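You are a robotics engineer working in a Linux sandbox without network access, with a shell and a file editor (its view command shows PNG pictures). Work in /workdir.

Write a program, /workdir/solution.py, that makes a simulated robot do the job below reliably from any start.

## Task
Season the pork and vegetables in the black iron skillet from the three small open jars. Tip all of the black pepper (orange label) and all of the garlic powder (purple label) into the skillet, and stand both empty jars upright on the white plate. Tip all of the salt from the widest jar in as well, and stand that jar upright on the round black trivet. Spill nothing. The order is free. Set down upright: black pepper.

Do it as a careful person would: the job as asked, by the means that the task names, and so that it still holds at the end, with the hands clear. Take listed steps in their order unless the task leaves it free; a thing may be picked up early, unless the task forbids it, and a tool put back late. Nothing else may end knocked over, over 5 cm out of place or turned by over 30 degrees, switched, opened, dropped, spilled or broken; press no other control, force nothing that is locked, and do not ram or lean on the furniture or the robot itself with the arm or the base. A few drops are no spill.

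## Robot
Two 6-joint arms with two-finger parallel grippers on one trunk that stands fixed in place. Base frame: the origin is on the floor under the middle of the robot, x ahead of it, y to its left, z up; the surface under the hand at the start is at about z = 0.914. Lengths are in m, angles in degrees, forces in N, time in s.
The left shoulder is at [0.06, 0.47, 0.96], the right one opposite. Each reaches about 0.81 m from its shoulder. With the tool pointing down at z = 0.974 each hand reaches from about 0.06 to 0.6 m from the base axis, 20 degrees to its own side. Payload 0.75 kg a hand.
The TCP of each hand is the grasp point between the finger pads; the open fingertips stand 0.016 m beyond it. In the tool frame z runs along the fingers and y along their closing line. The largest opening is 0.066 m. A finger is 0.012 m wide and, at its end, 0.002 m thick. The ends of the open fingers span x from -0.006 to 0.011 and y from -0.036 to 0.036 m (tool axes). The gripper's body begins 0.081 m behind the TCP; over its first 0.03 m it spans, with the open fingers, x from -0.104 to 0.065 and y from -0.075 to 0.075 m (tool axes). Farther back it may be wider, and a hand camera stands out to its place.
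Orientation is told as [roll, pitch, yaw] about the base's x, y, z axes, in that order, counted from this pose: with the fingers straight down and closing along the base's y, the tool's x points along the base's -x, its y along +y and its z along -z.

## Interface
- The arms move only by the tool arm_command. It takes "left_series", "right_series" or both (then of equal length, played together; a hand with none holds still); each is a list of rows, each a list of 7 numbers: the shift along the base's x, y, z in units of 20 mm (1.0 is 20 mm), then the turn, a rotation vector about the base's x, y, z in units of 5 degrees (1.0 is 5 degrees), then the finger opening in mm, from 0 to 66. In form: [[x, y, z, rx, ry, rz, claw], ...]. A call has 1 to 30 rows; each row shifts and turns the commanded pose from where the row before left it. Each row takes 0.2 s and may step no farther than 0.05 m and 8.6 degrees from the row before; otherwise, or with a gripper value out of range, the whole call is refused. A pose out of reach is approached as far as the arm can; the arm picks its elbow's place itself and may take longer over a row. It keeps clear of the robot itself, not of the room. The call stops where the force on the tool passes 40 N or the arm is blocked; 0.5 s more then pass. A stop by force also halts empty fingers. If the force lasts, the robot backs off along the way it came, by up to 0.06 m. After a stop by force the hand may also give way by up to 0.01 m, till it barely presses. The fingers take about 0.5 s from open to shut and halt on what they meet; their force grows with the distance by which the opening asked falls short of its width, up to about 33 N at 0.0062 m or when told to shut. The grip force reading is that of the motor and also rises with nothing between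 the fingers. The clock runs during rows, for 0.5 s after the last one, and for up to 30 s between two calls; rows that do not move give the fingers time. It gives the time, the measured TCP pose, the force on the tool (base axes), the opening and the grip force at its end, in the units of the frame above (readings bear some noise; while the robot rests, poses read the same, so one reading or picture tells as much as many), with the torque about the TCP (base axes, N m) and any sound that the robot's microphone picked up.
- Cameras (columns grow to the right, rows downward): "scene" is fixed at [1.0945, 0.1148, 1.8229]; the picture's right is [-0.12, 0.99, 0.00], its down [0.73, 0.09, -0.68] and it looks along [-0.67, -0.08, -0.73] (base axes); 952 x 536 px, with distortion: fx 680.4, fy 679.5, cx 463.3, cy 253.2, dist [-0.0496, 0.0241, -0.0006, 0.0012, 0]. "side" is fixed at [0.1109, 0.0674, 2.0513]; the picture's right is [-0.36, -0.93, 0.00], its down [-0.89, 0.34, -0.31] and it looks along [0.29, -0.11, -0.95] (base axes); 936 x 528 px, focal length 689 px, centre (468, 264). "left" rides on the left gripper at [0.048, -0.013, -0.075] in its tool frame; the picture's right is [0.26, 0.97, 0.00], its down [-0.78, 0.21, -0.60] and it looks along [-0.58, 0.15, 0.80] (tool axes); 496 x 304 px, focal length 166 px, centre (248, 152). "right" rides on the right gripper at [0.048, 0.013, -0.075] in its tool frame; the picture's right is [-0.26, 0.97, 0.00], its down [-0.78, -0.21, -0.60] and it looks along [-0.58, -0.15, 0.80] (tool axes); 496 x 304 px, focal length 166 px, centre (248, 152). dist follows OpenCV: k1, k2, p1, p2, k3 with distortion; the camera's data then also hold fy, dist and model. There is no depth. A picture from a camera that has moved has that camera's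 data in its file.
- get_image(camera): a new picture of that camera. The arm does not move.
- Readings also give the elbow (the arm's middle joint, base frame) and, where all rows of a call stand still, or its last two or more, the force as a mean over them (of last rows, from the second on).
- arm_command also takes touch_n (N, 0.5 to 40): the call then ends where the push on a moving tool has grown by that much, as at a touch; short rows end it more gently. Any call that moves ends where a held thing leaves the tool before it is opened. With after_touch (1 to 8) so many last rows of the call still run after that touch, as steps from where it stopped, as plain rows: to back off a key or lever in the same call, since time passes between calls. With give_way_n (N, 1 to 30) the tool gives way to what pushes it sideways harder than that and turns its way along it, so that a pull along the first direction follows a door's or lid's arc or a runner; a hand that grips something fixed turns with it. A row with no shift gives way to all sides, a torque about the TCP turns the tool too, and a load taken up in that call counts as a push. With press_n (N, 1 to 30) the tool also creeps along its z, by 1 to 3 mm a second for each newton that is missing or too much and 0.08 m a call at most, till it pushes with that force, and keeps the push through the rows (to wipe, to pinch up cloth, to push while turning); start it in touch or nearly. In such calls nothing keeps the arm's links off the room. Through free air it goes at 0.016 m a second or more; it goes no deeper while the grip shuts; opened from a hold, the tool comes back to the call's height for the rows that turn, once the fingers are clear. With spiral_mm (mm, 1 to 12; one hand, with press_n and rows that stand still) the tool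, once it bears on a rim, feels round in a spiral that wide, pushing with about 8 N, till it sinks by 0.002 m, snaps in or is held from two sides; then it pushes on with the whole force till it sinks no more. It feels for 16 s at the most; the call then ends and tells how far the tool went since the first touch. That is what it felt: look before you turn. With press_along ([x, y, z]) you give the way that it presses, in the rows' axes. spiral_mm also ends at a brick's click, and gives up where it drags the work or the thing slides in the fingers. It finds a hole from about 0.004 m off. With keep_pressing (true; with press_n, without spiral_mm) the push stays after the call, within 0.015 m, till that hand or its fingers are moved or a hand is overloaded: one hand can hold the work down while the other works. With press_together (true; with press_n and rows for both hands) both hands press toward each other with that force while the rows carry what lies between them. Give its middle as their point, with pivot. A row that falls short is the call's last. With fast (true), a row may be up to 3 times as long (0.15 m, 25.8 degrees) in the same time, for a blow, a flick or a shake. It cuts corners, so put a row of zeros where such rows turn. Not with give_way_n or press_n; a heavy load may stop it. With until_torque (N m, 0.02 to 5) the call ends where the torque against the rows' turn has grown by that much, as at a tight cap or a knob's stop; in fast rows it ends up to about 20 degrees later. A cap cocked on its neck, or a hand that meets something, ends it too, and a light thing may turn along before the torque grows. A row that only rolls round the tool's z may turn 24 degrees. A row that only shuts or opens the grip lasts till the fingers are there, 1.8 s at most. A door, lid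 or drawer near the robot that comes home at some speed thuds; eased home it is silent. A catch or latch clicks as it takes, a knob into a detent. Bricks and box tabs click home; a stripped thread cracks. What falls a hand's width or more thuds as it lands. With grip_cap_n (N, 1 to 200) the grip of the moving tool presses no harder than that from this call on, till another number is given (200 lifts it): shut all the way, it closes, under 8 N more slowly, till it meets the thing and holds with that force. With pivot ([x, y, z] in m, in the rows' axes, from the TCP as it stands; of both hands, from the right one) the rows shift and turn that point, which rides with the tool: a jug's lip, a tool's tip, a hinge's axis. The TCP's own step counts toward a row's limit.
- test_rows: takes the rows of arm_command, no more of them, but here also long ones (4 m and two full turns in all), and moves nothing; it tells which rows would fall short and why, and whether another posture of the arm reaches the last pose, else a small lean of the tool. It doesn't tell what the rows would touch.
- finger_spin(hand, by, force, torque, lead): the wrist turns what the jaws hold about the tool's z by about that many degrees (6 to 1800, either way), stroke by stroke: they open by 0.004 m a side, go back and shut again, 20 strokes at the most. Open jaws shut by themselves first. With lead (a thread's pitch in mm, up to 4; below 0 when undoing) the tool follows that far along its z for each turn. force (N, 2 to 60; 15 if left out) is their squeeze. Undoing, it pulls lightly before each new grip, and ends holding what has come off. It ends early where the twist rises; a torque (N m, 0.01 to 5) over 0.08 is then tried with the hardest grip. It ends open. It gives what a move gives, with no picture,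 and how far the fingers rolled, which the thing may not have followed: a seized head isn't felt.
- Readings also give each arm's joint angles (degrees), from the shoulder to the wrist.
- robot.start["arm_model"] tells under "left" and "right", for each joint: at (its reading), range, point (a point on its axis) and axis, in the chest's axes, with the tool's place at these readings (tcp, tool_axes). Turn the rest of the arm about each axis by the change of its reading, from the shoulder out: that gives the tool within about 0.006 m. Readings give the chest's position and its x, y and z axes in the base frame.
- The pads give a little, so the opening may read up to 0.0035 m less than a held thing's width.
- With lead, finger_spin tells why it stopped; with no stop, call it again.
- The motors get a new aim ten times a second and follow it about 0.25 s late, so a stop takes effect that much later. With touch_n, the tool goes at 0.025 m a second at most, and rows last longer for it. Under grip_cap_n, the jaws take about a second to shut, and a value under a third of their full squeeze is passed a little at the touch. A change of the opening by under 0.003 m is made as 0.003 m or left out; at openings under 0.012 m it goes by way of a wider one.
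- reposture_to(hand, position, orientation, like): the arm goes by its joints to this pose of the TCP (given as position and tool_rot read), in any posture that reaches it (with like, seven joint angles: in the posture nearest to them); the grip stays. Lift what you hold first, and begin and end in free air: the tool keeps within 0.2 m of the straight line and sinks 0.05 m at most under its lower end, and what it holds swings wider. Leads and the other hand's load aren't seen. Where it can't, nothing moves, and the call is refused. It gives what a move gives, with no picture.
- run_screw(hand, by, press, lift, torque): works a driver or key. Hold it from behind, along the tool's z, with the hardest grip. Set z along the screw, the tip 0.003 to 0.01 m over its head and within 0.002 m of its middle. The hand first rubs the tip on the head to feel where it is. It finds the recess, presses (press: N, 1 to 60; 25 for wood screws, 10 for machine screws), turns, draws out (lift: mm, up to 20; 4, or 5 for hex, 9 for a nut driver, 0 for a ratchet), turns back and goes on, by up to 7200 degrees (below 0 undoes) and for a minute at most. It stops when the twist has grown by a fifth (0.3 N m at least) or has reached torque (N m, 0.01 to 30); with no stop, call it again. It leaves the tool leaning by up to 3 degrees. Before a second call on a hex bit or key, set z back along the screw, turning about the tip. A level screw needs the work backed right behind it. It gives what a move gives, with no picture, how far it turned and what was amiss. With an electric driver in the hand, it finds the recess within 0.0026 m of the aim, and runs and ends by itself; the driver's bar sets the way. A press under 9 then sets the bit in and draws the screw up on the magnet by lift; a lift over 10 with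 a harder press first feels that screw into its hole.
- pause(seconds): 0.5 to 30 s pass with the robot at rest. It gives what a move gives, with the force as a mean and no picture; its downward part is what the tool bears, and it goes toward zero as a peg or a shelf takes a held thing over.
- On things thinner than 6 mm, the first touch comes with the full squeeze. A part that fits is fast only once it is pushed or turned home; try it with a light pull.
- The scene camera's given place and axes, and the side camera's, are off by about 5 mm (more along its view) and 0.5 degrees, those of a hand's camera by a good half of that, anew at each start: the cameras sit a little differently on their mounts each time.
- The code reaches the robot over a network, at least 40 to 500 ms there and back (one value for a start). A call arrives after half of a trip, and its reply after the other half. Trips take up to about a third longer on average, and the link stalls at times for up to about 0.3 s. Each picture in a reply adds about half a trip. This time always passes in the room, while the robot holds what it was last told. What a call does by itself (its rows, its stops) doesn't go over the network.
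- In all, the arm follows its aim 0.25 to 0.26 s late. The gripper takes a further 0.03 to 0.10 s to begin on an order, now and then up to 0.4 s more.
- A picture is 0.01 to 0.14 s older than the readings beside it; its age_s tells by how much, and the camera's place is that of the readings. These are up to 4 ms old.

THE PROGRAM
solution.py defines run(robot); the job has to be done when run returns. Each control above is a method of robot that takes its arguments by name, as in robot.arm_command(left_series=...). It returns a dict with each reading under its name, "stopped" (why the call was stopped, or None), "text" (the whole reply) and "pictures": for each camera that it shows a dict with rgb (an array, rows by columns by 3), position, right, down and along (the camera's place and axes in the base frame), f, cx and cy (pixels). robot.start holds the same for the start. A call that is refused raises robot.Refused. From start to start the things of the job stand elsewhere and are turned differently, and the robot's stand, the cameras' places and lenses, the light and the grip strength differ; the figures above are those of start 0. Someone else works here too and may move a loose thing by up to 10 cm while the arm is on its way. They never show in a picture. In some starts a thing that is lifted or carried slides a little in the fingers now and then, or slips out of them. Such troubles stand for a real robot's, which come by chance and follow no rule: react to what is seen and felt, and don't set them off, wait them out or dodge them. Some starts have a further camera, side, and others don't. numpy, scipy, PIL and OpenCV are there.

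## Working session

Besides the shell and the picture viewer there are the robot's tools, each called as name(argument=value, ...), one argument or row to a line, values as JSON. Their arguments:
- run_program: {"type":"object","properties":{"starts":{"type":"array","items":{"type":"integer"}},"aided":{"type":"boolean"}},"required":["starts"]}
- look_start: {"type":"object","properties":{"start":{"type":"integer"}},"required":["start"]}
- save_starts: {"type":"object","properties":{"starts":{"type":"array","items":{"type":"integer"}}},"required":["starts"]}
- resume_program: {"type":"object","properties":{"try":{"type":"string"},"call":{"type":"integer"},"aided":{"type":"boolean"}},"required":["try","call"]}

Start 0 reads:
t: 0.0
left_position: [0.3006, 0.4697, 1.1578]
left_tool_rot: [0.0, 0.5, 0.1]
left_contact_force: [-0.6, -0.1, 0.0]
left_moment: [0.01, -0.07, -0.01]
left_width: 0.0661
left_grasp_force: 0.0
left_joint angles: [0.0, -19.2, 0.0, 90.8, 0.0, 108.9, 0.1]
left_elbow: [0.0181, 0.47, 1.263]
right_position: [0.3009, -0.4699, 1.1583]
right_tool_rot: [0.1, 0.3, 0.1]
right_contact_force: [-1.3, 0.0, -0.2]
right_moment: [0.0, 0.02, 0.02]
right_width: 0.0661
right_grasp_force: 0.0
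right_joint angles: [-0.1, -19.2, 0.0, 90.7, 0.1, 108.9, -0.2]
right_elbow: [0.018, -0.47, 1.2629]
chest position: [-0.0, -0.0002, 0.9599]
chest axes: [[1.0, 0.0, 0.0], [0.0, 1.0, 0.0], [0.0, 0.0, 1.0]]
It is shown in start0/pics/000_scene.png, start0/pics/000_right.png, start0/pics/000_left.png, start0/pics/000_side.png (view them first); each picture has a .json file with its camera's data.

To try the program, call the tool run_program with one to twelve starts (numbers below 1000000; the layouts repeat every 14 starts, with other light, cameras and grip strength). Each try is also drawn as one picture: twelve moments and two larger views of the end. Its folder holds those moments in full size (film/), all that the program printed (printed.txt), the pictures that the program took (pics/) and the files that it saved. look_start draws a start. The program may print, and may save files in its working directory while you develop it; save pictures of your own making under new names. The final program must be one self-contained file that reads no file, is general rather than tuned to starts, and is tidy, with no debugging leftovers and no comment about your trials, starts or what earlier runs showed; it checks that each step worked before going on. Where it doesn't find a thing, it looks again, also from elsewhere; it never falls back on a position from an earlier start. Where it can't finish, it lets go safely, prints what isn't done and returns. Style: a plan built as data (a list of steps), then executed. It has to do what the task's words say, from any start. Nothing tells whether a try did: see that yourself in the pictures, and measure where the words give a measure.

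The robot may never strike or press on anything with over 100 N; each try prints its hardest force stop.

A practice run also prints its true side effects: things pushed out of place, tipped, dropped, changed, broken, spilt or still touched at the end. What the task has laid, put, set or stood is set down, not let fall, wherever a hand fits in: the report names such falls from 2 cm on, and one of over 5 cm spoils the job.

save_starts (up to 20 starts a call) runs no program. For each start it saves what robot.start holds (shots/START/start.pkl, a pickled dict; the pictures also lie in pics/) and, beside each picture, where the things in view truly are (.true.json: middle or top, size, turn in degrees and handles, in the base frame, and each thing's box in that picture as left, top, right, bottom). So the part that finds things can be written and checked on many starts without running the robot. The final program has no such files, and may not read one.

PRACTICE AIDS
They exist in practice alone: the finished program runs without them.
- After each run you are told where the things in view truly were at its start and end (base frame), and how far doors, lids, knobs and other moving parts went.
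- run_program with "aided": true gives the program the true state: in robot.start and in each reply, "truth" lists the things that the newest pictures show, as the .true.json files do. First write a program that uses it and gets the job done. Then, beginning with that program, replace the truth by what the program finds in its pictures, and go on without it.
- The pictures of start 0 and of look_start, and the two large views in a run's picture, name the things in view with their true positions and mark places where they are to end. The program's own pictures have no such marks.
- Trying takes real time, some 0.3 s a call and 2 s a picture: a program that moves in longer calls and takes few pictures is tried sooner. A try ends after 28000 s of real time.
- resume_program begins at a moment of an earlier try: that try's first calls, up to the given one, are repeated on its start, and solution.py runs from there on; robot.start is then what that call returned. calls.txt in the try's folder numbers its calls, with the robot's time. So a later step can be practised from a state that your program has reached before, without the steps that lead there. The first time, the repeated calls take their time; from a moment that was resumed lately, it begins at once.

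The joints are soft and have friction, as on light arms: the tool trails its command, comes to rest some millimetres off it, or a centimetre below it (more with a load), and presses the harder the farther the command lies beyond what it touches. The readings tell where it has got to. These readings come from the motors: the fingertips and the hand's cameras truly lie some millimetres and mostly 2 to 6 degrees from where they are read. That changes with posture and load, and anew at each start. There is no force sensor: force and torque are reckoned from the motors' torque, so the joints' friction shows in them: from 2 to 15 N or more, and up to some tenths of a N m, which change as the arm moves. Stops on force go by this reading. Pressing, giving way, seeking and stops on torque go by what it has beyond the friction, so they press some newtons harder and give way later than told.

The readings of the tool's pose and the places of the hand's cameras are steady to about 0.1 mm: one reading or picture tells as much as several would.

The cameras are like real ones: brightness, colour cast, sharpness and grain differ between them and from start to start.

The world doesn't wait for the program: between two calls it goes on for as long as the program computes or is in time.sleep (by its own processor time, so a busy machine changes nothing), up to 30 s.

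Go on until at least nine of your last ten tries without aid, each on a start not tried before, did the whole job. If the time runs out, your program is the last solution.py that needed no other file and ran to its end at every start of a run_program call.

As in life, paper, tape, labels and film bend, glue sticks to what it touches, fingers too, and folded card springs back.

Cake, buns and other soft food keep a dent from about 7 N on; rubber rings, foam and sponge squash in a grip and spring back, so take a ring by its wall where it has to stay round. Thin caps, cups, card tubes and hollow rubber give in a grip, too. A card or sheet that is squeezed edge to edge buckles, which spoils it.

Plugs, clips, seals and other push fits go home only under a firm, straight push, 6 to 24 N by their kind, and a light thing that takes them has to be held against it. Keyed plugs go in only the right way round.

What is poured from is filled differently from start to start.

```bash
cd /workdir; ls -laR . | head -60; nproc; free -g; python3 -c "import numpy, scipy, cv2, PIL; print(numpy.__version__, scipy.__version__, cv2.__version__, PIL.__version__)"; python3 --version
```

```text
.:
total 16
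drwxr-xr-x  4 agent agent 4096 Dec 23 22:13 .
drwxr-xr-x 22 root  root  4096 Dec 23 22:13 ..
drwxr-xr-x  2 agent agent 4096 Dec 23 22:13 pics
drwxr-xr-x  3 agent agent 4096 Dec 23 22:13 start0

./pics:
total 8
drwxr-xr-x 2 agent agent 4096 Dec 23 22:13 .
drwxr-xr-x 4 agent agent 4096 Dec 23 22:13 ..

./start0:
total 12
drwxr-xr-x 3 agent agent 4096 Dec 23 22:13 .
drwxr-xr-x 4 agent agent 4096 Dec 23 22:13 ..
drwxr-xr-x 2 agent agent 4096 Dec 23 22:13 pics

./start0/pics:
total 2052
drwxr-xr-x 2 agent agent   4096 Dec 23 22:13 .
drwxr-xr-x 3 agent agent   4096 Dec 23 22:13 ..
-rw-r--r-- 1 agent agent    198 Jan  1  1970 000_left.json
-rw-r--r-- 1 agent agent 202205 Jan  1  1970 000_left.png
-rw-r--r-- 1 agent agent    199 Jan  1  1970 000_right.json
-rw-r--r-- 1 agent agent 234101 Jan  1  1970 000_right.png
-rw-r--r-- 1 agent agent    276 Jan  1  1970 000_scene.json
-rw-r--r-- 1 agent agent 788053 Jan  1  1970 000_scene.png
-rw-r--r-- 1 agent agent    199 Jan  1  1970 000_side.json
-rw-r--r-- 1 agent agent 840979 Jan  1  1970 000_side.png
2
               total        used        free      shared  buff/cache   available
Mem:               3           0           3           0           0           3
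Swap:              0           0           0
2.3.5 1.16.1 4.12.0 12.3.0
Python 3.13.15
```

View /workdir/start0/pics/000_scene.png

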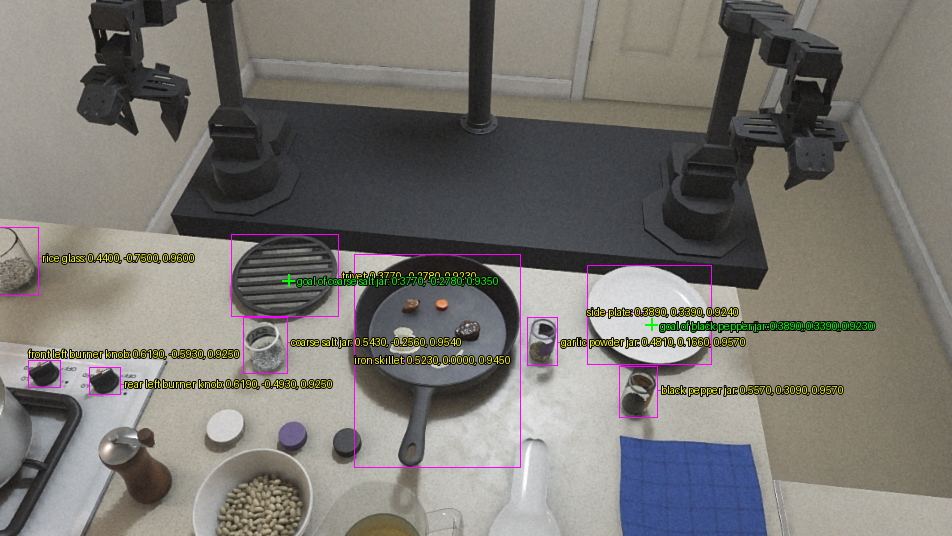

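View /workdir/start0/pics/000_side.png

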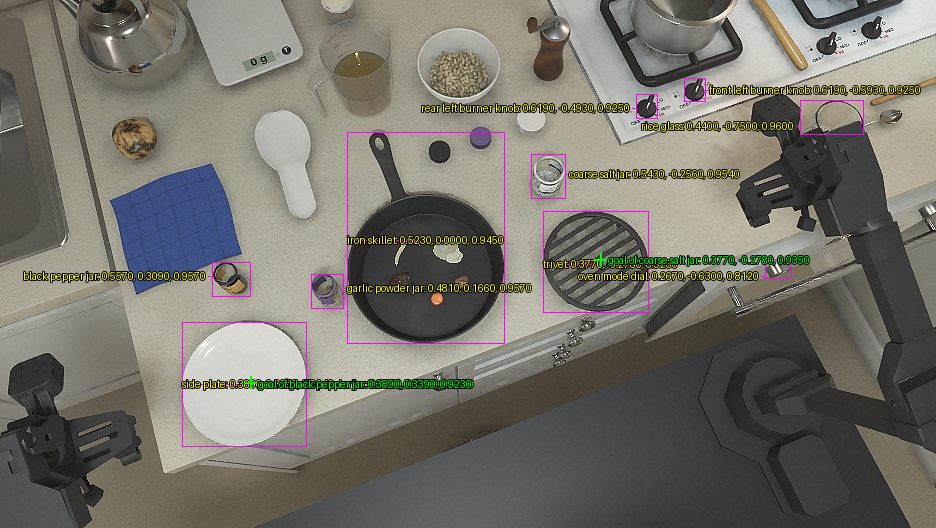

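View /workdir/start0/pics/000_left.png

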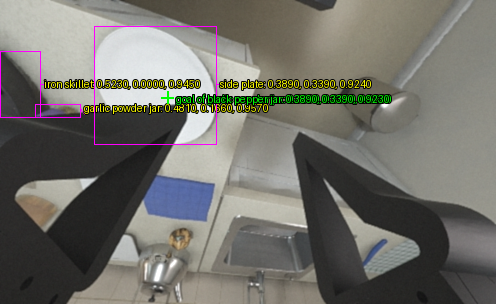

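View /workdir/start0/pics/000_right.png

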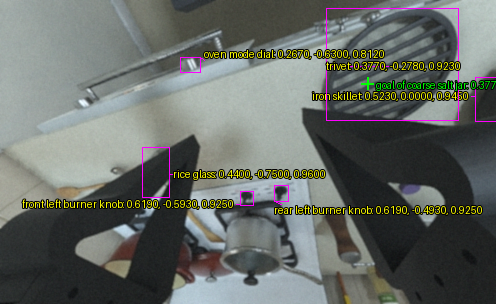

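save_starts(
  starts=[0,1,2,3,4,5,6,7,8,9,10,11,12,13,14,15,16,17,18,19],
)

```text
shots/0: start.pkl, pics/000_scene.true.json, pics/000_right.true.json, pics/000_left.true.json, pics/000_side.true.json
shots/1: start.pkl, pics/000_scene.true.json, pics/000_right.true.json, pics/000_left.true.json, pics/000_side.true.json
shots/2: start.pkl, pics/000_scene.true.json, pics/000_right.true.json, pics/000_left.true.json, pics/000_side.true.json
shots/3: start.pkl, pics/000_scene.true.json, pics/000_right.true.json, pics/000_left.true.json, pics/000_side.true.json
shots/4: start.pkl, pics/000_scene.true.json, pics/000_right.true.json, pics/000_left.true.json, pics/000_side.true.json
shots/5: start.pkl, pics/000_scene.true.json, pics/000_right.true.json, pics/000_left.true.json, pics/000_side.true.json
shots/6: start.pkl, pics/000_scene.true.json, pics/000_right.true.json, pics/000_left.true.json, pics/000_side.true.json
shots/7: start.pkl, pics/000_scene.true.json, pics/000_right.true.json, pics/000_left.true.json, pics/000_side.true.json
shots/8: start.pkl, pics/000_scene.true.json, pics/000_right.true.json, pics/000_left.true.json, pics/000_side.true.json
shots/9: start.pkl, pics/000_scene.true.json, pics/000_right.true.json, pics/000_left.true.json, pics/000_side.true.json
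shots/10: start.pkl, pics/000_scene.true.json, pics/000_right.true.json, pics/000_left.true.json, pics/000_side.true.json
shots/11: start.pkl, pics/000_scene.true.json, pics/000_right.true.json, pics/000_left.true.json, pics/000_side.true.json
shots/12: start.pkl, pics/000_scene.true.json, pics/000_right.true.json, pics/000_left.true.json, pics/000_side.true.json
shots/13: start.pkl, pics/000_scene.true.json, pics/000_right.true.json, pics/000_left.true.json, pics/000_side.true.json
shots/14: start.pkl, pics/000_scene.true.json, pics/000_right.true.json, pics/000_left.true.json, pics/000_side.true.json
shots/15: start.pkl, pics/000_scene.true.json, pics/000_right.true.json, pics/000_left.true.json, pics/000_side.true.json
shots/16: start.pkl, pics/000_scene.true.json, pics/000_right.true.json, pics/000_left.true.json, pics/000_side.true.json
shots/17: start.pkl, pics/000_scene.true.json, pics/000_right.true.json, pics/000_left.true.json, pics/000_side.true.json
shots/18: start.pkl, pics/000_scene.true.json, pics/000_right.true.json, pics/000_left.true.json, pics/000_side.true.json
shots/19: start.pkl, pics/000_scene.true.json, pics/000_right.true.json, pics/000_left.true.json, pics/000_side.true.json
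```

```bash
cd /workdir; cat start0/pics/*.json; ls shots shots/0 shots/0/pics; cat shots/0/pics/*scene.true.json
```

```text
{"position": [0.2529, 0.4564, 1.2325], "right": [-0.2565, 0.9665, 0.0015], "down": [0.7796, 0.2059, 0.5915], "along": [0.5714, 0.1529, -0.8062], "f": 166.2, "cx": 248.0, "cy": 152.0, "age_s": 0.079}{"position": [0.2526, -0.4574, 1.2327], "right": [0.2547, 0.967, 0.0018], "down": [0.7786, -0.2061, 0.5928], "along": [0.5736, -0.1496, -0.8053], "f": 166.2, "cx": 248.0, "cy": 152.0, "age_s": 0.082}{"position": [1.0945, 0.1148, 1.8229], "right": [-0.121, 0.9927, 0.0], "down": [0.7281, 0.0887, -0.6798], "along": [-0.6748, -0.0823, -0.7334], "f": 680.4, "cx": 463.3, "cy": 253.2, "fy": 679.5, "dist": [-0.0496, 0.0241, -0.0006, 0.0012, 0], "model": "radial", "age_s": 0.067}{"position": [0.1109, 0.0674, 2.0513], "right": [-0.3557, -0.9346, 0.0], "down": [-0.8891, 0.3384, -0.3082], "along": [0.2881, -0.1096, -0.9513], "f": 689.2, "cx": 468.0, "cy": 264.0, "age_s": 0.084}shots:
0
1
10
11
12
13
14
15
16
17
18
19
2
3
4
5
6
7
8
9

shots/0:
pics
start.pkl

shots/0/pics:
000_left.json
000_left.png
000_left.true.json
000_right.json
000_right.png
000_right.true.json
000_scene.json
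000_scene.png
000_scene.true.json
000_side.json
000_side.png
000_side.true.json
{"time_s": 0.0, "things": [{"name": "coarse salt jar", "centre": [0.543, -0.256, 0.954], "size": [0.054, 0.054, 0.08], "yaw": -42.0, "tilt": 0, "foot_top_z": [0.914, 0.994], "box": [243, 317, 287, 373]}, {"name": "iron skillet", "centre": [0.523, 0.0, 0.945], "size": [0.385, 0.26, 0.062], "yaw": 0.0, "tilt": 0, "foot_top_z": [0.914, 0.976], "handles": [[0.668, 0.0, 0.968]], "box": [354, 254, 520, 467]}, {"name": "trivet", "centre": [0.377, -0.278, 0.923], "size": [0.18, 0.18, 0.018], "yaw": 102.0, "tilt": 0, "foot_top_z": [0.914, 0.932], "box": [231, 234, 338, 316]}, {"name": "garlic powder jar", "centre": [0.481, 0.166, 0.957], "size": [0.04, 0.04, 0.086], "yaw": -177.0, "tilt": 0, "foot_top_z": [0.914, 1.0], "box": [527, 317, 557, 365]}, {"name": "side plate", "centre": [0.389, 0.339, 0.924], "size": [0.2, 0.197, 0.02], "yaw": -99.0, "tilt": 0, "foot_top_z": [0.914, 0.934], "box": [587, 265, 711, 364]}, {"name": "black pepper jar", "centre": [0.557, 0.309, 0.957], "size": [0.04, 0.04, 0.086], "yaw": -144.0, "tilt": 0, "foot_top_z": [0.914, 1.0], "box": [619, 366, 657, 417]}, {"name": "rice glass", "centre": [0.44, -0.75, 0.96], "size": [0.08, 0.078, 0.092], "yaw": -90.0, "tilt": 0, "foot_top_z": [0.914, 1.006], "box": [-35, 227, 38, 295]}, {"name": "oven mode dial", "centre": [0.267, -0.63, 0.812], "handles": [[0.264, -0.63, 0.812]], "moves": "turns", "axis": [1.0, 0.0, 0.0], "pivot": [0.278, -0.63, 0.812], "now": 0.0, "shut_open": [0.0, 270.0]}, {"name": "rear left burner knob", "centre": [0.619, -0.493, 0.925], "handles": [[0.619, -0.493, 0.934]], "moves": "turns", "axis": [0.0, 0.0, 1.0], "pivot": [0.619, -0.493, 0.916], "now": 0.0, "shut_open": [0.0, 150.0], "box": [89, 367, 120, 394]},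 {"name": "front left burner knob", "centre": [0.619, -0.593, 0.925], "handles": [[0.619, -0.593, 0.934]], "moves": "turns", "axis": [0.0, 0.0, 1.0], "pivot": [0.619, -0.593, 0.916], "now": 0.0, "shut_open": [0.0, 150.0], "box": [28, 360, 60, 387]}]}
```

```bash
cd /workdir; cat > ov.py <<'E'
import json,glob,pickle,numpy as np
for s in range(20):
    T={}
    for f in glob.glob(f'shots/{s}/pics/*.true.json'):
        for t in json.load(open(f))['things']: T[t['name']]=t
    d=pickle.load(open(f'shots/{s}/start.pkl','rb'))
    print(s,list(d['pictures']), d['left_position'], d['right_position'], d['pictures']['scene']['position'], d['pictures']['scene']['f'],d['pictures']['scene']['rgb'].shape)
    for n,t in T.items():
        if any(k in n for k in('jar','skillet','trivet','plate')): print('    ',n,t['centre'],t.get('size'),t.get('yaw'))
    print('     other',[n for n in T if not any(k in n for k in('jar','skillet','trivet','plate'))])
print(d.keys()); print(d['arm_model']); print(d['text'])
print({k:v for k,v in d['pictures']['scene'].items() if k!='rgb'})
E
python3 ov.py
```

```text
0 ['scene', 'right', 'left', 'side'] [0.3006, 0.4697, 1.1578] [0.3009, -0.4699, 1.1583] [1.0945 0.1148 1.8229] 680.4 (536, 952, 3)
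     coarse salt jar [0.543, -0.256, 0.954] [0.054, 0.054, 0.08] -42.0
     iron skillet [0.523, 0.0, 0.945] [0.385, 0.26, 0.062] 0.0
     trivet [0.377, -0.278, 0.923] [0.18, 0.18, 0.018] 102.0
     garlic powder jar [0.481, 0.166, 0.957] [0.04, 0.04, 0.086] -177.0
     side plate [0.389, 0.339, 0.924] [0.2, 0.197, 0.02] -99.0
     black pepper jar [0.557, 0.309, 0.957] [0.04, 0.04, 0.086] -144.0
     other ['rice glass', 'oven mode dial', 'rear left burner knob', 'front left burner knob']
1 ['scene', 'right', 'left', 'side'] [0.2917, 0.201, 1.2116] [0.3004, -0.4699, 1.1585] [ 1.132  -0.1565  1.9313] 660.1 (536, 952, 3)
     coarse salt jar [0.706, -0.247, 0.954] [0.054, 0.054, 0.08] 25.0
     iron skillet [0.673, 0.05, 0.945] [0.385, 0.26, 0.062] 0.0
     trivet [0.545, -0.298, 0.923] [0.18, 0.18, 0.018] -97.0
     garlic powder jar [0.698, 0.223, 0.957] [0.04, 0.04, 0.086] -155.0
     side plate [0.547, 0.311, 0.924] [0.2, 0.197, 0.02] -4.0
     black pepper jar [0.694, 0.401, 0.957] [0.04, 0.04, 0.086] 158.0
     other ['oven mode dial', 'carrot slice', 'rice glass', 'smoked pork chunk']
2 ['scene', 'right', 'left', 'side'] [0.2914, 0.2023, 1.2107] [0.3003, -0.4703, 1.1578] [ 0.811  -0.7941  1.6101] 567.3 (536, 952, 3)
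     coarse salt jar [0.65, -0.267, 0.954] [0.054, 0.054, 0.08] -102.0
     iron skillet [0.623, 0.0, 0.945] [0.385, 0.26, 0.062] 0.0
     trivet [0.489, -0.276, 0.923] [0.18, 0.18, 0.018] 77.0
     garlic powder jar [0.654, 0.277, 0.957] [0.04, 0.04, 0.086] 4.0
     side plate [0.504, 0.274, 0.924] [0.2, 0.197, 0.02] 83.0
     black pepper jar [0.638, 0.452, 0.957] [0.04, 0.04, 0.086] 164.0
     other ['oven mode dial', 'carrot slice', 'smoked pork chunk', 'rice glass']
3 ['scene', 'right', 'left', 'side'] [0.3006, 0.4702, 1.1577] [0.3005, -0.4704, 1.1584] [1.1917 0.3231 1.7732] 713.9 (536, 952, 3)
     coarse salt jar [0.651, -0.351, 0.954] [0.054, 0.054, 0.08] 149.0
     iron skillet [0.623, -0.05, 0.945] [0.385, 0.26, 0.062] 0.0
     trivet [0.5, -0.31, 0.923] [0.18, 0.18, 0.018] -90.0
     garlic powder jar [0.659, 0.227, 0.957] [0.04, 0.04, 0.086] 180.0
     side plate [0.499, 0.216, 0.924] [0.2, 0.197, 0.02] 84.0
     black pepper jar [0.65, 0.345, 0.957] [0.04, 0.04, 0.086] -80.0
     other ['oven mode dial']
4 ['scene', 'right', 'left', 'side'] [0.3008, 0.4696, 1.1582] [0.3005, -0.4698, 1.1588] [0.3526 0.691  1.8079] 654.1 (536, 952, 3)
     coarse salt jar [0.608, -0.2, 0.954] [0.054, 0.054, 0.08] 32.0
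     iron skillet [0.623, 0.0, 0.945] [0.385, 0.26, 0.062] 0.0
     trivet [0.546, -0.358, 0.923] [0.18, 0.18, 0.018] -171.0
     garlic powder jar [0.653, 0.185, 0.957] [0.04, 0.04, 0.086] 59.0
     side plate [0.505, 0.26, 0.924] [0.2, 0.197, 0.02] -90.0
     black pepper jar [0.661, 0.302, 0.957] [0.04, 0.04, 0.086] -105.0
     other ['oven mode dial', 'rice glass']
5 ['scene', 'right', 'left', 'side'] [0.3004, 0.4703, 1.1579] [0.3005, -0.4695, 1.1585] [ 0.6211 -0.83    1.5943] 526.6 (536, 952, 3)
     coarse salt jar [0.612, -0.306, 0.954] [0.054, 0.054, 0.08] -109.0
     iron skillet [0.573, -0.05, 0.945] [0.385, 0.26, 0.062] 0.0
     trivet [0.47, -0.33, 0.923] [0.18, 0.18, 0.018] -91.0
     garlic powder jar [0.612, 0.12, 0.957] [0.04, 0.04, 0.086] 27.0
     side plate [0.442, 0.233, 0.924] [0.2, 0.197, 0.02] 78.0
     black pepper jar [0.608, 0.351, 0.957] [0.04, 0.04, 0.086] -29.0
     other ['oven mode dial', 'rice glass', 'rear left burner knob']
6 ['scene', 'right', 'left', 'side'] [0.2491, 0.149, 1.2102] [0.3004, -0.4701, 1.1581] [1.0399 0.2748 1.9136] 669.0 (536, 952, 3)
     coarse salt jar [0.536, -0.202, 0.954] [0.054, 0.054, 0.08] 53.0
     iron skillet [0.623, 0.0, 0.945] [0.385, 0.26, 0.062] 0.0
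     trivet [0.528, -0.363, 0.923] [0.18, 0.18, 0.018] 102.0
     garlic powder jar [0.643, 0.247, 0.957] [0.04, 0.04, 0.086] -13.0
     side plate [0.487, 0.318, 0.924] [0.2, 0.197, 0.02] 76.0
     black pepper jar [0.647, 0.357, 0.957] [0.04, 0.04, 0.086] -105.0
     other ['oven mode dial', 'carrot slice', 'rice glass', 'smoked pork chunk']
7 ['scene', 'right', 'left', 'side'] [0.3005, 0.4703, 1.158] [0.3003, -0.4697, 1.1581] [0.891  0.7726 1.6137] 603.0 (536, 952, 3)
     coarse salt jar [0.618, -0.225, 0.954] [0.054, 0.054, 0.08] 152.0
     iron skillet [0.623, 0.0, 0.945] [0.385, 0.26, 0.062] 0.0
     trivet [0.513, -0.377, 0.923] [0.18, 0.18, 0.018] 176.0
     garlic powder jar [0.662, 0.185, 0.957] [0.04, 0.04, 0.086] 161.0
     side plate [0.5, 0.29, 0.924] [0.2, 0.197, 0.02] -82.0
     black pepper jar [0.655, 0.422, 0.957] [0.04, 0.04, 0.086] -147.0
     other ['oven mode dial', 'rice glass']
8 ['scene', 'right', 'left', 'side'] [0.3007, 0.47, 1.158] [0.3003, -0.4704, 1.1583] [ 1.052  -0.0983  1.9029] 643.8 (536, 952, 3)
     coarse salt jar [0.537, -0.173, 0.954] [0.054, 0.054, 0.08] 85.0
     iron skillet [0.573, 0.0, 0.945] [0.385, 0.26, 0.062] 0.0
     trivet [0.464, -0.366, 0.923] [0.18, 0.18, 0.018] 89.0
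     garlic powder jar [0.611, 0.202, 0.957] [0.04, 0.04, 0.086] -140.0
     side plate [0.444, 0.307, 0.924] [0.2, 0.197, 0.02] -78.0
     black pepper jar [0.6, 0.289, 0.957] [0.04, 0.04, 0.086] -165.0
     other ['oven mode dial', 'rice glass', 'rear left burner knob']
9 ['scene', 'right', 'left', 'side'] [0.2491, 0.1497, 1.2103] [0.3005, -0.4702, 1.1587] [ 0.6495 -0.7962  1.6782] 525.1 (536, 952, 3)
     coarse salt jar [0.651, -0.256, 0.954] [0.054, 0.054, 0.08] -2.0
     iron skillet [0.623, 0.0, 0.945] [0.385, 0.26, 0.062] 0.0
     trivet [0.488, -0.291, 0.923] [0.18, 0.18, 0.018] 81.0
     garlic powder jar [0.657, 0.188, 0.957] [0.04, 0.04, 0.086] 132.0
     side plate [0.492, 0.27, 0.924] [0.2, 0.197, 0.02] 4.0
     black pepper jar [0.658, 0.434, 0.957] [0.04, 0.04, 0.086] 23.0
     other ['oven mode dial', 'carrot slice', 'rice glass', 'smoked pork chunk']
10 ['scene', 'right', 'left', 'side'] [0.2892, 0.2051, 1.2114] [0.3003, -0.4702, 1.1586] [ 1.0907 -0.3191  1.8447] 685.6 (536, 952, 3)
     coarse salt jar [0.606, -0.249, 0.954] [0.054, 0.054, 0.08] -20.0
     iron skillet [0.573, 0.05, 0.945] [0.385, 0.26, 0.062] 0.0
     trivet [0.447, -0.254, 0.923] [0.18, 0.18, 0.018] -178.0
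     garlic powder jar [0.608, 0.293, 0.957] [0.04, 0.04, 0.086] 133.0
     side plate [0.45, 0.368, 0.924] [0.2, 0.197, 0.02] 101.0
     black pepper jar [0.613, 0.404, 0.957] [0.04, 0.04, 0.086] -18.0
     other ['oven mode dial', 'rice glass', 'carrot slice', 'smoked pork chunk', 'onion sliver', 'onion piece', 'rear left burner knob', 'front left burner knob']
11 ['scene', 'right', 'left', 'side'] [0.3005, 0.47, 1.1582] [0.3003, -0.4697, 1.1585] [0.8316 0.5398 1.8264] 621.8 (536, 952, 3)
     coarse salt jar [0.61, -0.337, 0.954] [0.054, 0.054, 0.08] 168.0
     iron skillet [0.573, -0.05, 0.945] [0.385, 0.26, 0.062] 0.0
     trivet [0.419, -0.326, 0.923] [0.18, 0.18, 0.018] -1.0
     garlic powder jar [0.599, 0.145, 0.957] [0.04, 0.04, 0.086] -132.0
     side plate [0.427, 0.237, 0.924] [0.2, 0.197, 0.02] 90.0
     black pepper jar [0.592, 0.291, 0.957] [0.04, 0.04, 0.086] 3.0
     other ['oven mode dial', 'rice glass', 'rear left burner knob']
12 ['scene', 'right', 'left', 'side'] [0.2769, 0.221, 1.2119] [0.3005, -0.4703, 1.1588] [ 0.1908 -0.6368  1.8246] 593.9 (536, 952, 3)
     coarse salt jar [0.613, -0.148, 0.954] [0.054, 0.054, 0.08] 81.0
     iron skillet [0.573, 0.05, 0.945] [0.385, 0.26, 0.062] 0.0
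     trivet [0.429, -0.198, 0.923] [0.18, 0.18, 0.018] 86.0
     garlic powder jar [0.595, 0.268, 0.957] [0.04, 0.04, 0.086] -108.0
     side plate [0.428, 0.333, 0.924] [0.2, 0.197, 0.02] -93.0
     black pepper jar [0.594, 0.393, 0.957] [0.04, 0.04, 0.086] -19.0
     other ['oven mode dial', 'rice glass', 'carrot slice', 'smoked pork chunk', 'onion sliver', 'rear left burner knob', 'onion piece', 'front left burner knob']
13 ['scene', 'right', 'left', 'side'] [0.3002, 0.47, 1.1579] [0.3005, -0.4696, 1.1584] [ 0.83   -0.4607  1.8019] 562.2 (536, 952, 3)
     coarse salt jar [0.513, -0.271, 0.954] [0.054, 0.054, 0.08] 162.0
     iron skillet [0.473, -0.05, 0.945] [0.385, 0.26, 0.062] 0.0
     trivet [0.335, -0.312, 0.923] [0.18, 0.18, 0.018] 71.0
     garlic powder jar [0.511, 0.224, 0.957] [0.04, 0.04, 0.086] 148.0
     side plate [0.351, 0.266, 0.924] [0.2, 0.197, 0.02] 96.0
     black pepper jar [0.512, 0.391, 0.957] [0.04, 0.04, 0.086] 93.0
     other ['rear left burner knob', 'front left burner knob', 'rice glass', 'oven mode dial', 'coarse salt cap', 'pepper mill crank', 'smoked pork chunk', 'top drawer', 'pot holder']
14 ['scene', 'right', 'left', 'side'] [0.2957, 0.1963, 1.2111] [0.3008, -0.4699, 1.1583] [0.7973 0.6594 1.7383] 660.5 (536, 952, 3)
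     coarse salt jar [0.543, -0.256, 0.954] [0.054, 0.054, 0.08] -42.0
     iron skillet [0.523, 0.0, 0.945] [0.385, 0.26, 0.062] 0.0
     trivet [0.377, -0.278, 0.923] [0.18, 0.18, 0.018] 102.0
     garlic powder jar [0.481, 0.166, 0.957] [0.04, 0.04, 0.086] -177.0
     side plate [0.389, 0.339, 0.924] [0.2, 0.197, 0.02] -99.0
     black pepper jar [0.557, 0.309, 0.957] [0.04, 0.04, 0.086] -144.0
     other ['smoked pork chunk', 'carrot slice', 'rice glass', 'oven mode dial', 'rear left burner knob', 'onion sliver', 'front left burner knob', 'onion piece']
15 ['scene', 'right', 'left', 'side'] [0.3005, 0.4696, 1.1583] [0.3004, -0.4699, 1.1583] [0.7921 0.7723 1.729 ] 590.9 (536, 952, 3)
     coarse salt jar [0.706, -0.247, 0.954] [0.054, 0.054, 0.08] 25.0
     iron skillet [0.673, 0.05, 0.945] [0.385, 0.26, 0.062] 0.0
     trivet [0.545, -0.298, 0.923] [0.18, 0.18, 0.018] -97.0
     garlic powder jar [0.698, 0.223, 0.957] [0.04, 0.04, 0.086] -155.0
     side plate [0.547, 0.311, 0.924] [0.2, 0.197, 0.02] -4.0
     black pepper jar [0.694, 0.401, 0.957] [0.04, 0.04, 0.086] 158.0
     other ['oven mode dial', 'rice glass']
16 ['scene', 'right', 'left', 'side'] [0.2494, 0.1483, 1.2096] [0.3, -0.4703, 1.158] [ 0.6243 -0.6901  1.8085] 497.5 (536, 952, 3)
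     coarse salt jar [0.65, -0.267, 0.954] [0.054, 0.054, 0.08] -102.0
     iron skillet [0.623, 0.0, 0.945] [0.385, 0.26, 0.062] 0.0
     trivet [0.489, -0.276, 0.923] [0.18, 0.18, 0.018] 77.0
     garlic powder jar [0.654, 0.277, 0.957] [0.04, 0.04, 0.086] 4.0
     side plate [0.504, 0.274, 0.924] [0.2, 0.197, 0.02] 83.0
     black pepper jar [0.638, 0.452, 0.957] [0.04, 0.04, 0.086] 164.0
     other ['oven mode dial', 'carrot slice', 'rice glass', 'smoked pork chunk']
17 ['scene', 'right', 'left', 'side'] [0.3005, 0.4702, 1.1578] [0.3006, -0.4703, 1.1584] [0.2437 0.5124 1.9097] 528.0 (536, 952, 3)
     coarse salt jar [0.651, -0.351, 0.954] [0.054, 0.054, 0.08] 149.0
     iron skillet [0.623, -0.05, 0.945] [0.385, 0.26, 0.062] 0.0
     trivet [0.5, -0.31, 0.923] [0.18, 0.18, 0.018] -90.0
     garlic powder jar [0.659, 0.227, 0.957] [0.04, 0.04, 0.086] 180.0
     side plate [0.499, 0.216, 0.924] [0.2, 0.197, 0.02] 84.0
     black pepper jar [0.65, 0.345, 0.957] [0.04, 0.04, 0.086] -80.0
     other ['oven mode dial']
18 ['scene', 'right', 'left', 'side'] [0.3007, 0.4698, 1.1582] [0.3006, -0.4699, 1.1588] [0.903  0.6427 1.7972] 661.5 (536, 952, 3)
     coarse salt jar [0.608, -0.2, 0.954] [0.054, 0.054, 0.08] 32.0
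     iron skillet [0.623, 0.0, 0.945] [0.385, 0.26, 0.062] 0.0
     trivet [0.546, -0.358, 0.923] [0.18, 0.18, 0.018] -171.0
     garlic powder jar [0.653, 0.185, 0.957] [0.04, 0.04, 0.086] 59.0
     side plate [0.505, 0.26, 0.924] [0.2, 0.197, 0.02] -90.0
     black pepper jar [0.661, 0.302, 0.957] [0.04, 0.04, 0.086] -105.0
     other ['oven mode dial', 'rice glass']
19 ['scene', 'right', 'left', 'side'] [0.3005, 0.4705, 1.1579] [0.3005, -0.4695, 1.1584] [ 1.0801 -0.2218  1.8585] 629.6 (536, 952, 3)
     coarse salt jar [0.612, -0.306, 0.954] [0.054, 0.054, 0.08] -109.0
     iron skillet [0.573, -0.05, 0.945] [0.385, 0.26, 0.062] 0.0
     trivet [0.47, -0.33, 0.923] [0.18, 0.18, 0.018] -91.0
     garlic powder jar [0.612, 0.12, 0.957] [0.04, 0.04, 0.086] 27.0
     side plate [0.442, 0.233, 0.924] [0.2, 0.197, 0.02] 78.0
     black pepper jar [0.608, 0.351, 0.957] [0.04, 0.04, 0.086] -29.0
     other ['oven mode dial', 'rice glass', 'rear left burner knob']
dict_keys(['stopped', 'text', 't', 'left_position', 'left_tool_rot', 'left_contact_force', 'left_moment', 'left_width', 'left_grasp_force', 'left_joint angles', 'left_elbow', 'right_position', 'right_tool_rot', 'right_contact_force', 'right_moment', 'right_width', 'right_grasp_force', 'right_joint angles', 'right_elbow', 'chest position', 'chest axes', 'pictures', 'arm_model'])
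{'left': {'at': [-0.06, -19.26, 0.0, 90.84, -0.05, 108.85, -0.16], 'range': [[-175.0, 175.0], [-104.0, 70.0], [0.0, 0.0], [2.0, 178.0], [-175.0, 175.0], [-105.0, 126.0], [-175.0, 175.0]], 'point': [[0.06, 0.47, -0.048], [0.06, 0.47, 0.0], [0.06, 0.47, 0.0], [0.0172, 0.47, 0.3029], [0.207, 0.4701, 0.3661], [0.3019, 0.4702, 0.3977], [0.3011, 0.4703, 0.2929]], 'axis': [[0.0, 0.0, -1.0], [-0.001, 1.0, 0.0], [0.0, 0.0, 0.0], [-0.001, 1.0, 0.0], [-0.9487, -0.0009, -0.316], [-0.0012, 1.0, 0.0008], [0.0075, -0.0008, 1.0]], 'slides': [False, False, False, False, False, False, False], 'tcp': [0.3005, 0.4704, 0.1979], 'tool_axes': [[-1.0, 0.0007, 0.0067], [0.0007, 1.0, 0.0008], [-0.0067, 0.0008, -1.0]]}, 'right': {'at': [0.06, -19.25, 0.0, 90.73, 0.06, 108.94, 0.12], 'range': [[-175.0, 175.0], [-104.0, 70.0], [0.0, 0.0], [2.0, 178.0], [-175.0, 175.0], [-105.0, 126.0], [-175.0, 175.0]], 'point': [[0.06, -0.47, -0.0481], [0.06, -0.47, 0.0], [0.06, -0.47, 0.0], [0.0173, -0.47, 0.3029], [0.2069, -0.4698, 0.3664], [0.3018, -0.4697, 0.3982], [0.301, -0.4696, 0.2934]], 'axis': [[0.0, 0.0, 1.0], [-0.0011, 1.0, 0.0], [0.0, 0.0, 0.0], [-0.0011, 1.0, 0.0], [0.9482, 0.0011, 0.3177], [-0.0015, 1.0, 0.0011], [-0.0073, 0.0011, -1.0]], 'slides': [False, False, False, False, False, False, False], 'tcp': [0.3004, -0.4695, 0.1984], 'tool_axes': [[-1.0, 0.0015, 0.0065], [0.0015, 1.0, 0.001], [-0.0065, 0.0011, -1.0]]}}
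t: 0.0
left_position: [0.3005, 0.4705, 1.1579]
left_tool_rot: [0.0, 0.4, 0.0]
left_contact_force: [-0.3, 1.0, 0.0]
left_moment: [0.02, 0.02, 0.02]
left_width: 0.0661
left_grasp_force: 0.1
left_joint angles: [-0.1, -19.3, 0.0, 90.8, 0.0, 108.9, -0.2]
left_elbow: [0.0168, 0.47, 1.2629]
right_position: [0.3005, -0.4695, 1.1584]
right_tool_rot: [0.1, 0.4, -0.1]
right_contact_force: [0.6, 0.0, 0.1]
right_moment: [-0.02, 0.0, -0.02]
right_width: 0.0661
right_grasp_force: 0.1
right_joint angles: [0.1, -19.3, 0.0, 90.7, 0.1, 108.9, 0.1]
right_elbow: [0.0172, -0.47, 1.2629]
chest position: [-0.0, 0.0, 0.9599]
chest axes: [[1.0, 0.0, 0.0], [0.0, 1.0, 0.0], [0.0, 0.0, 1.0]]
{'position': array([ 1.0801, -0.2218,  1.8585]), 'right': array([0.2961, 0.9552, 0.    ]), 'down': array([ 0.7535, -0.2336, -0.6146]), 'along': array([-0.587 ,  0.1819, -0.7889]), 'f': 629.6, 'cx': 463.3, 'cy': 253.2, 'fy': 628.7, 'dist': array([-0.0496,  0.0241, -0.0006,  0.0012,  0.    ]), 'model': 'radial', 'age_s': 0.115}
```

```bash
cd /workdir; mkdir -p v; cat > mont.py <<'E'
import pickle,numpy as np,cv2,sys
def mont(ims,cols,path,scale=1.0):
    ims=[cv2.resize(i,None,fx=scale,fy=scale,interpolation=cv2.INTER_AREA if scale<1 else cv2.INTER_CUBIC) if scale!=1 else i for i in ims]
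    h=max(i.shape[0] for i in ims); w=max(i.shape[1] for i in ims)
    rows=(len(ims)+cols-1)//cols
    M=np.zeros((rows*h,cols*w,3),np.uint8)
    for k,i in enumerate(ims): M[k//cols*h:k//cols*h+i.shape[0],k%cols*w:k%cols*w+i.shape[1]]=i
    cv2.imwrite(path,M[...,::-1])
if __name__=='__main__':
    for n,ss in enumerate([range(1,7),range(7,13),range(13,19)]):
        mont([pickle.load(open(f'shots/{s}/start.pkl','rb'))['pictures']['scene']['rgb'] for s in ss],2,f'v/m{n}.png')
E
python3 mont.py
```

```text
(no output)
```

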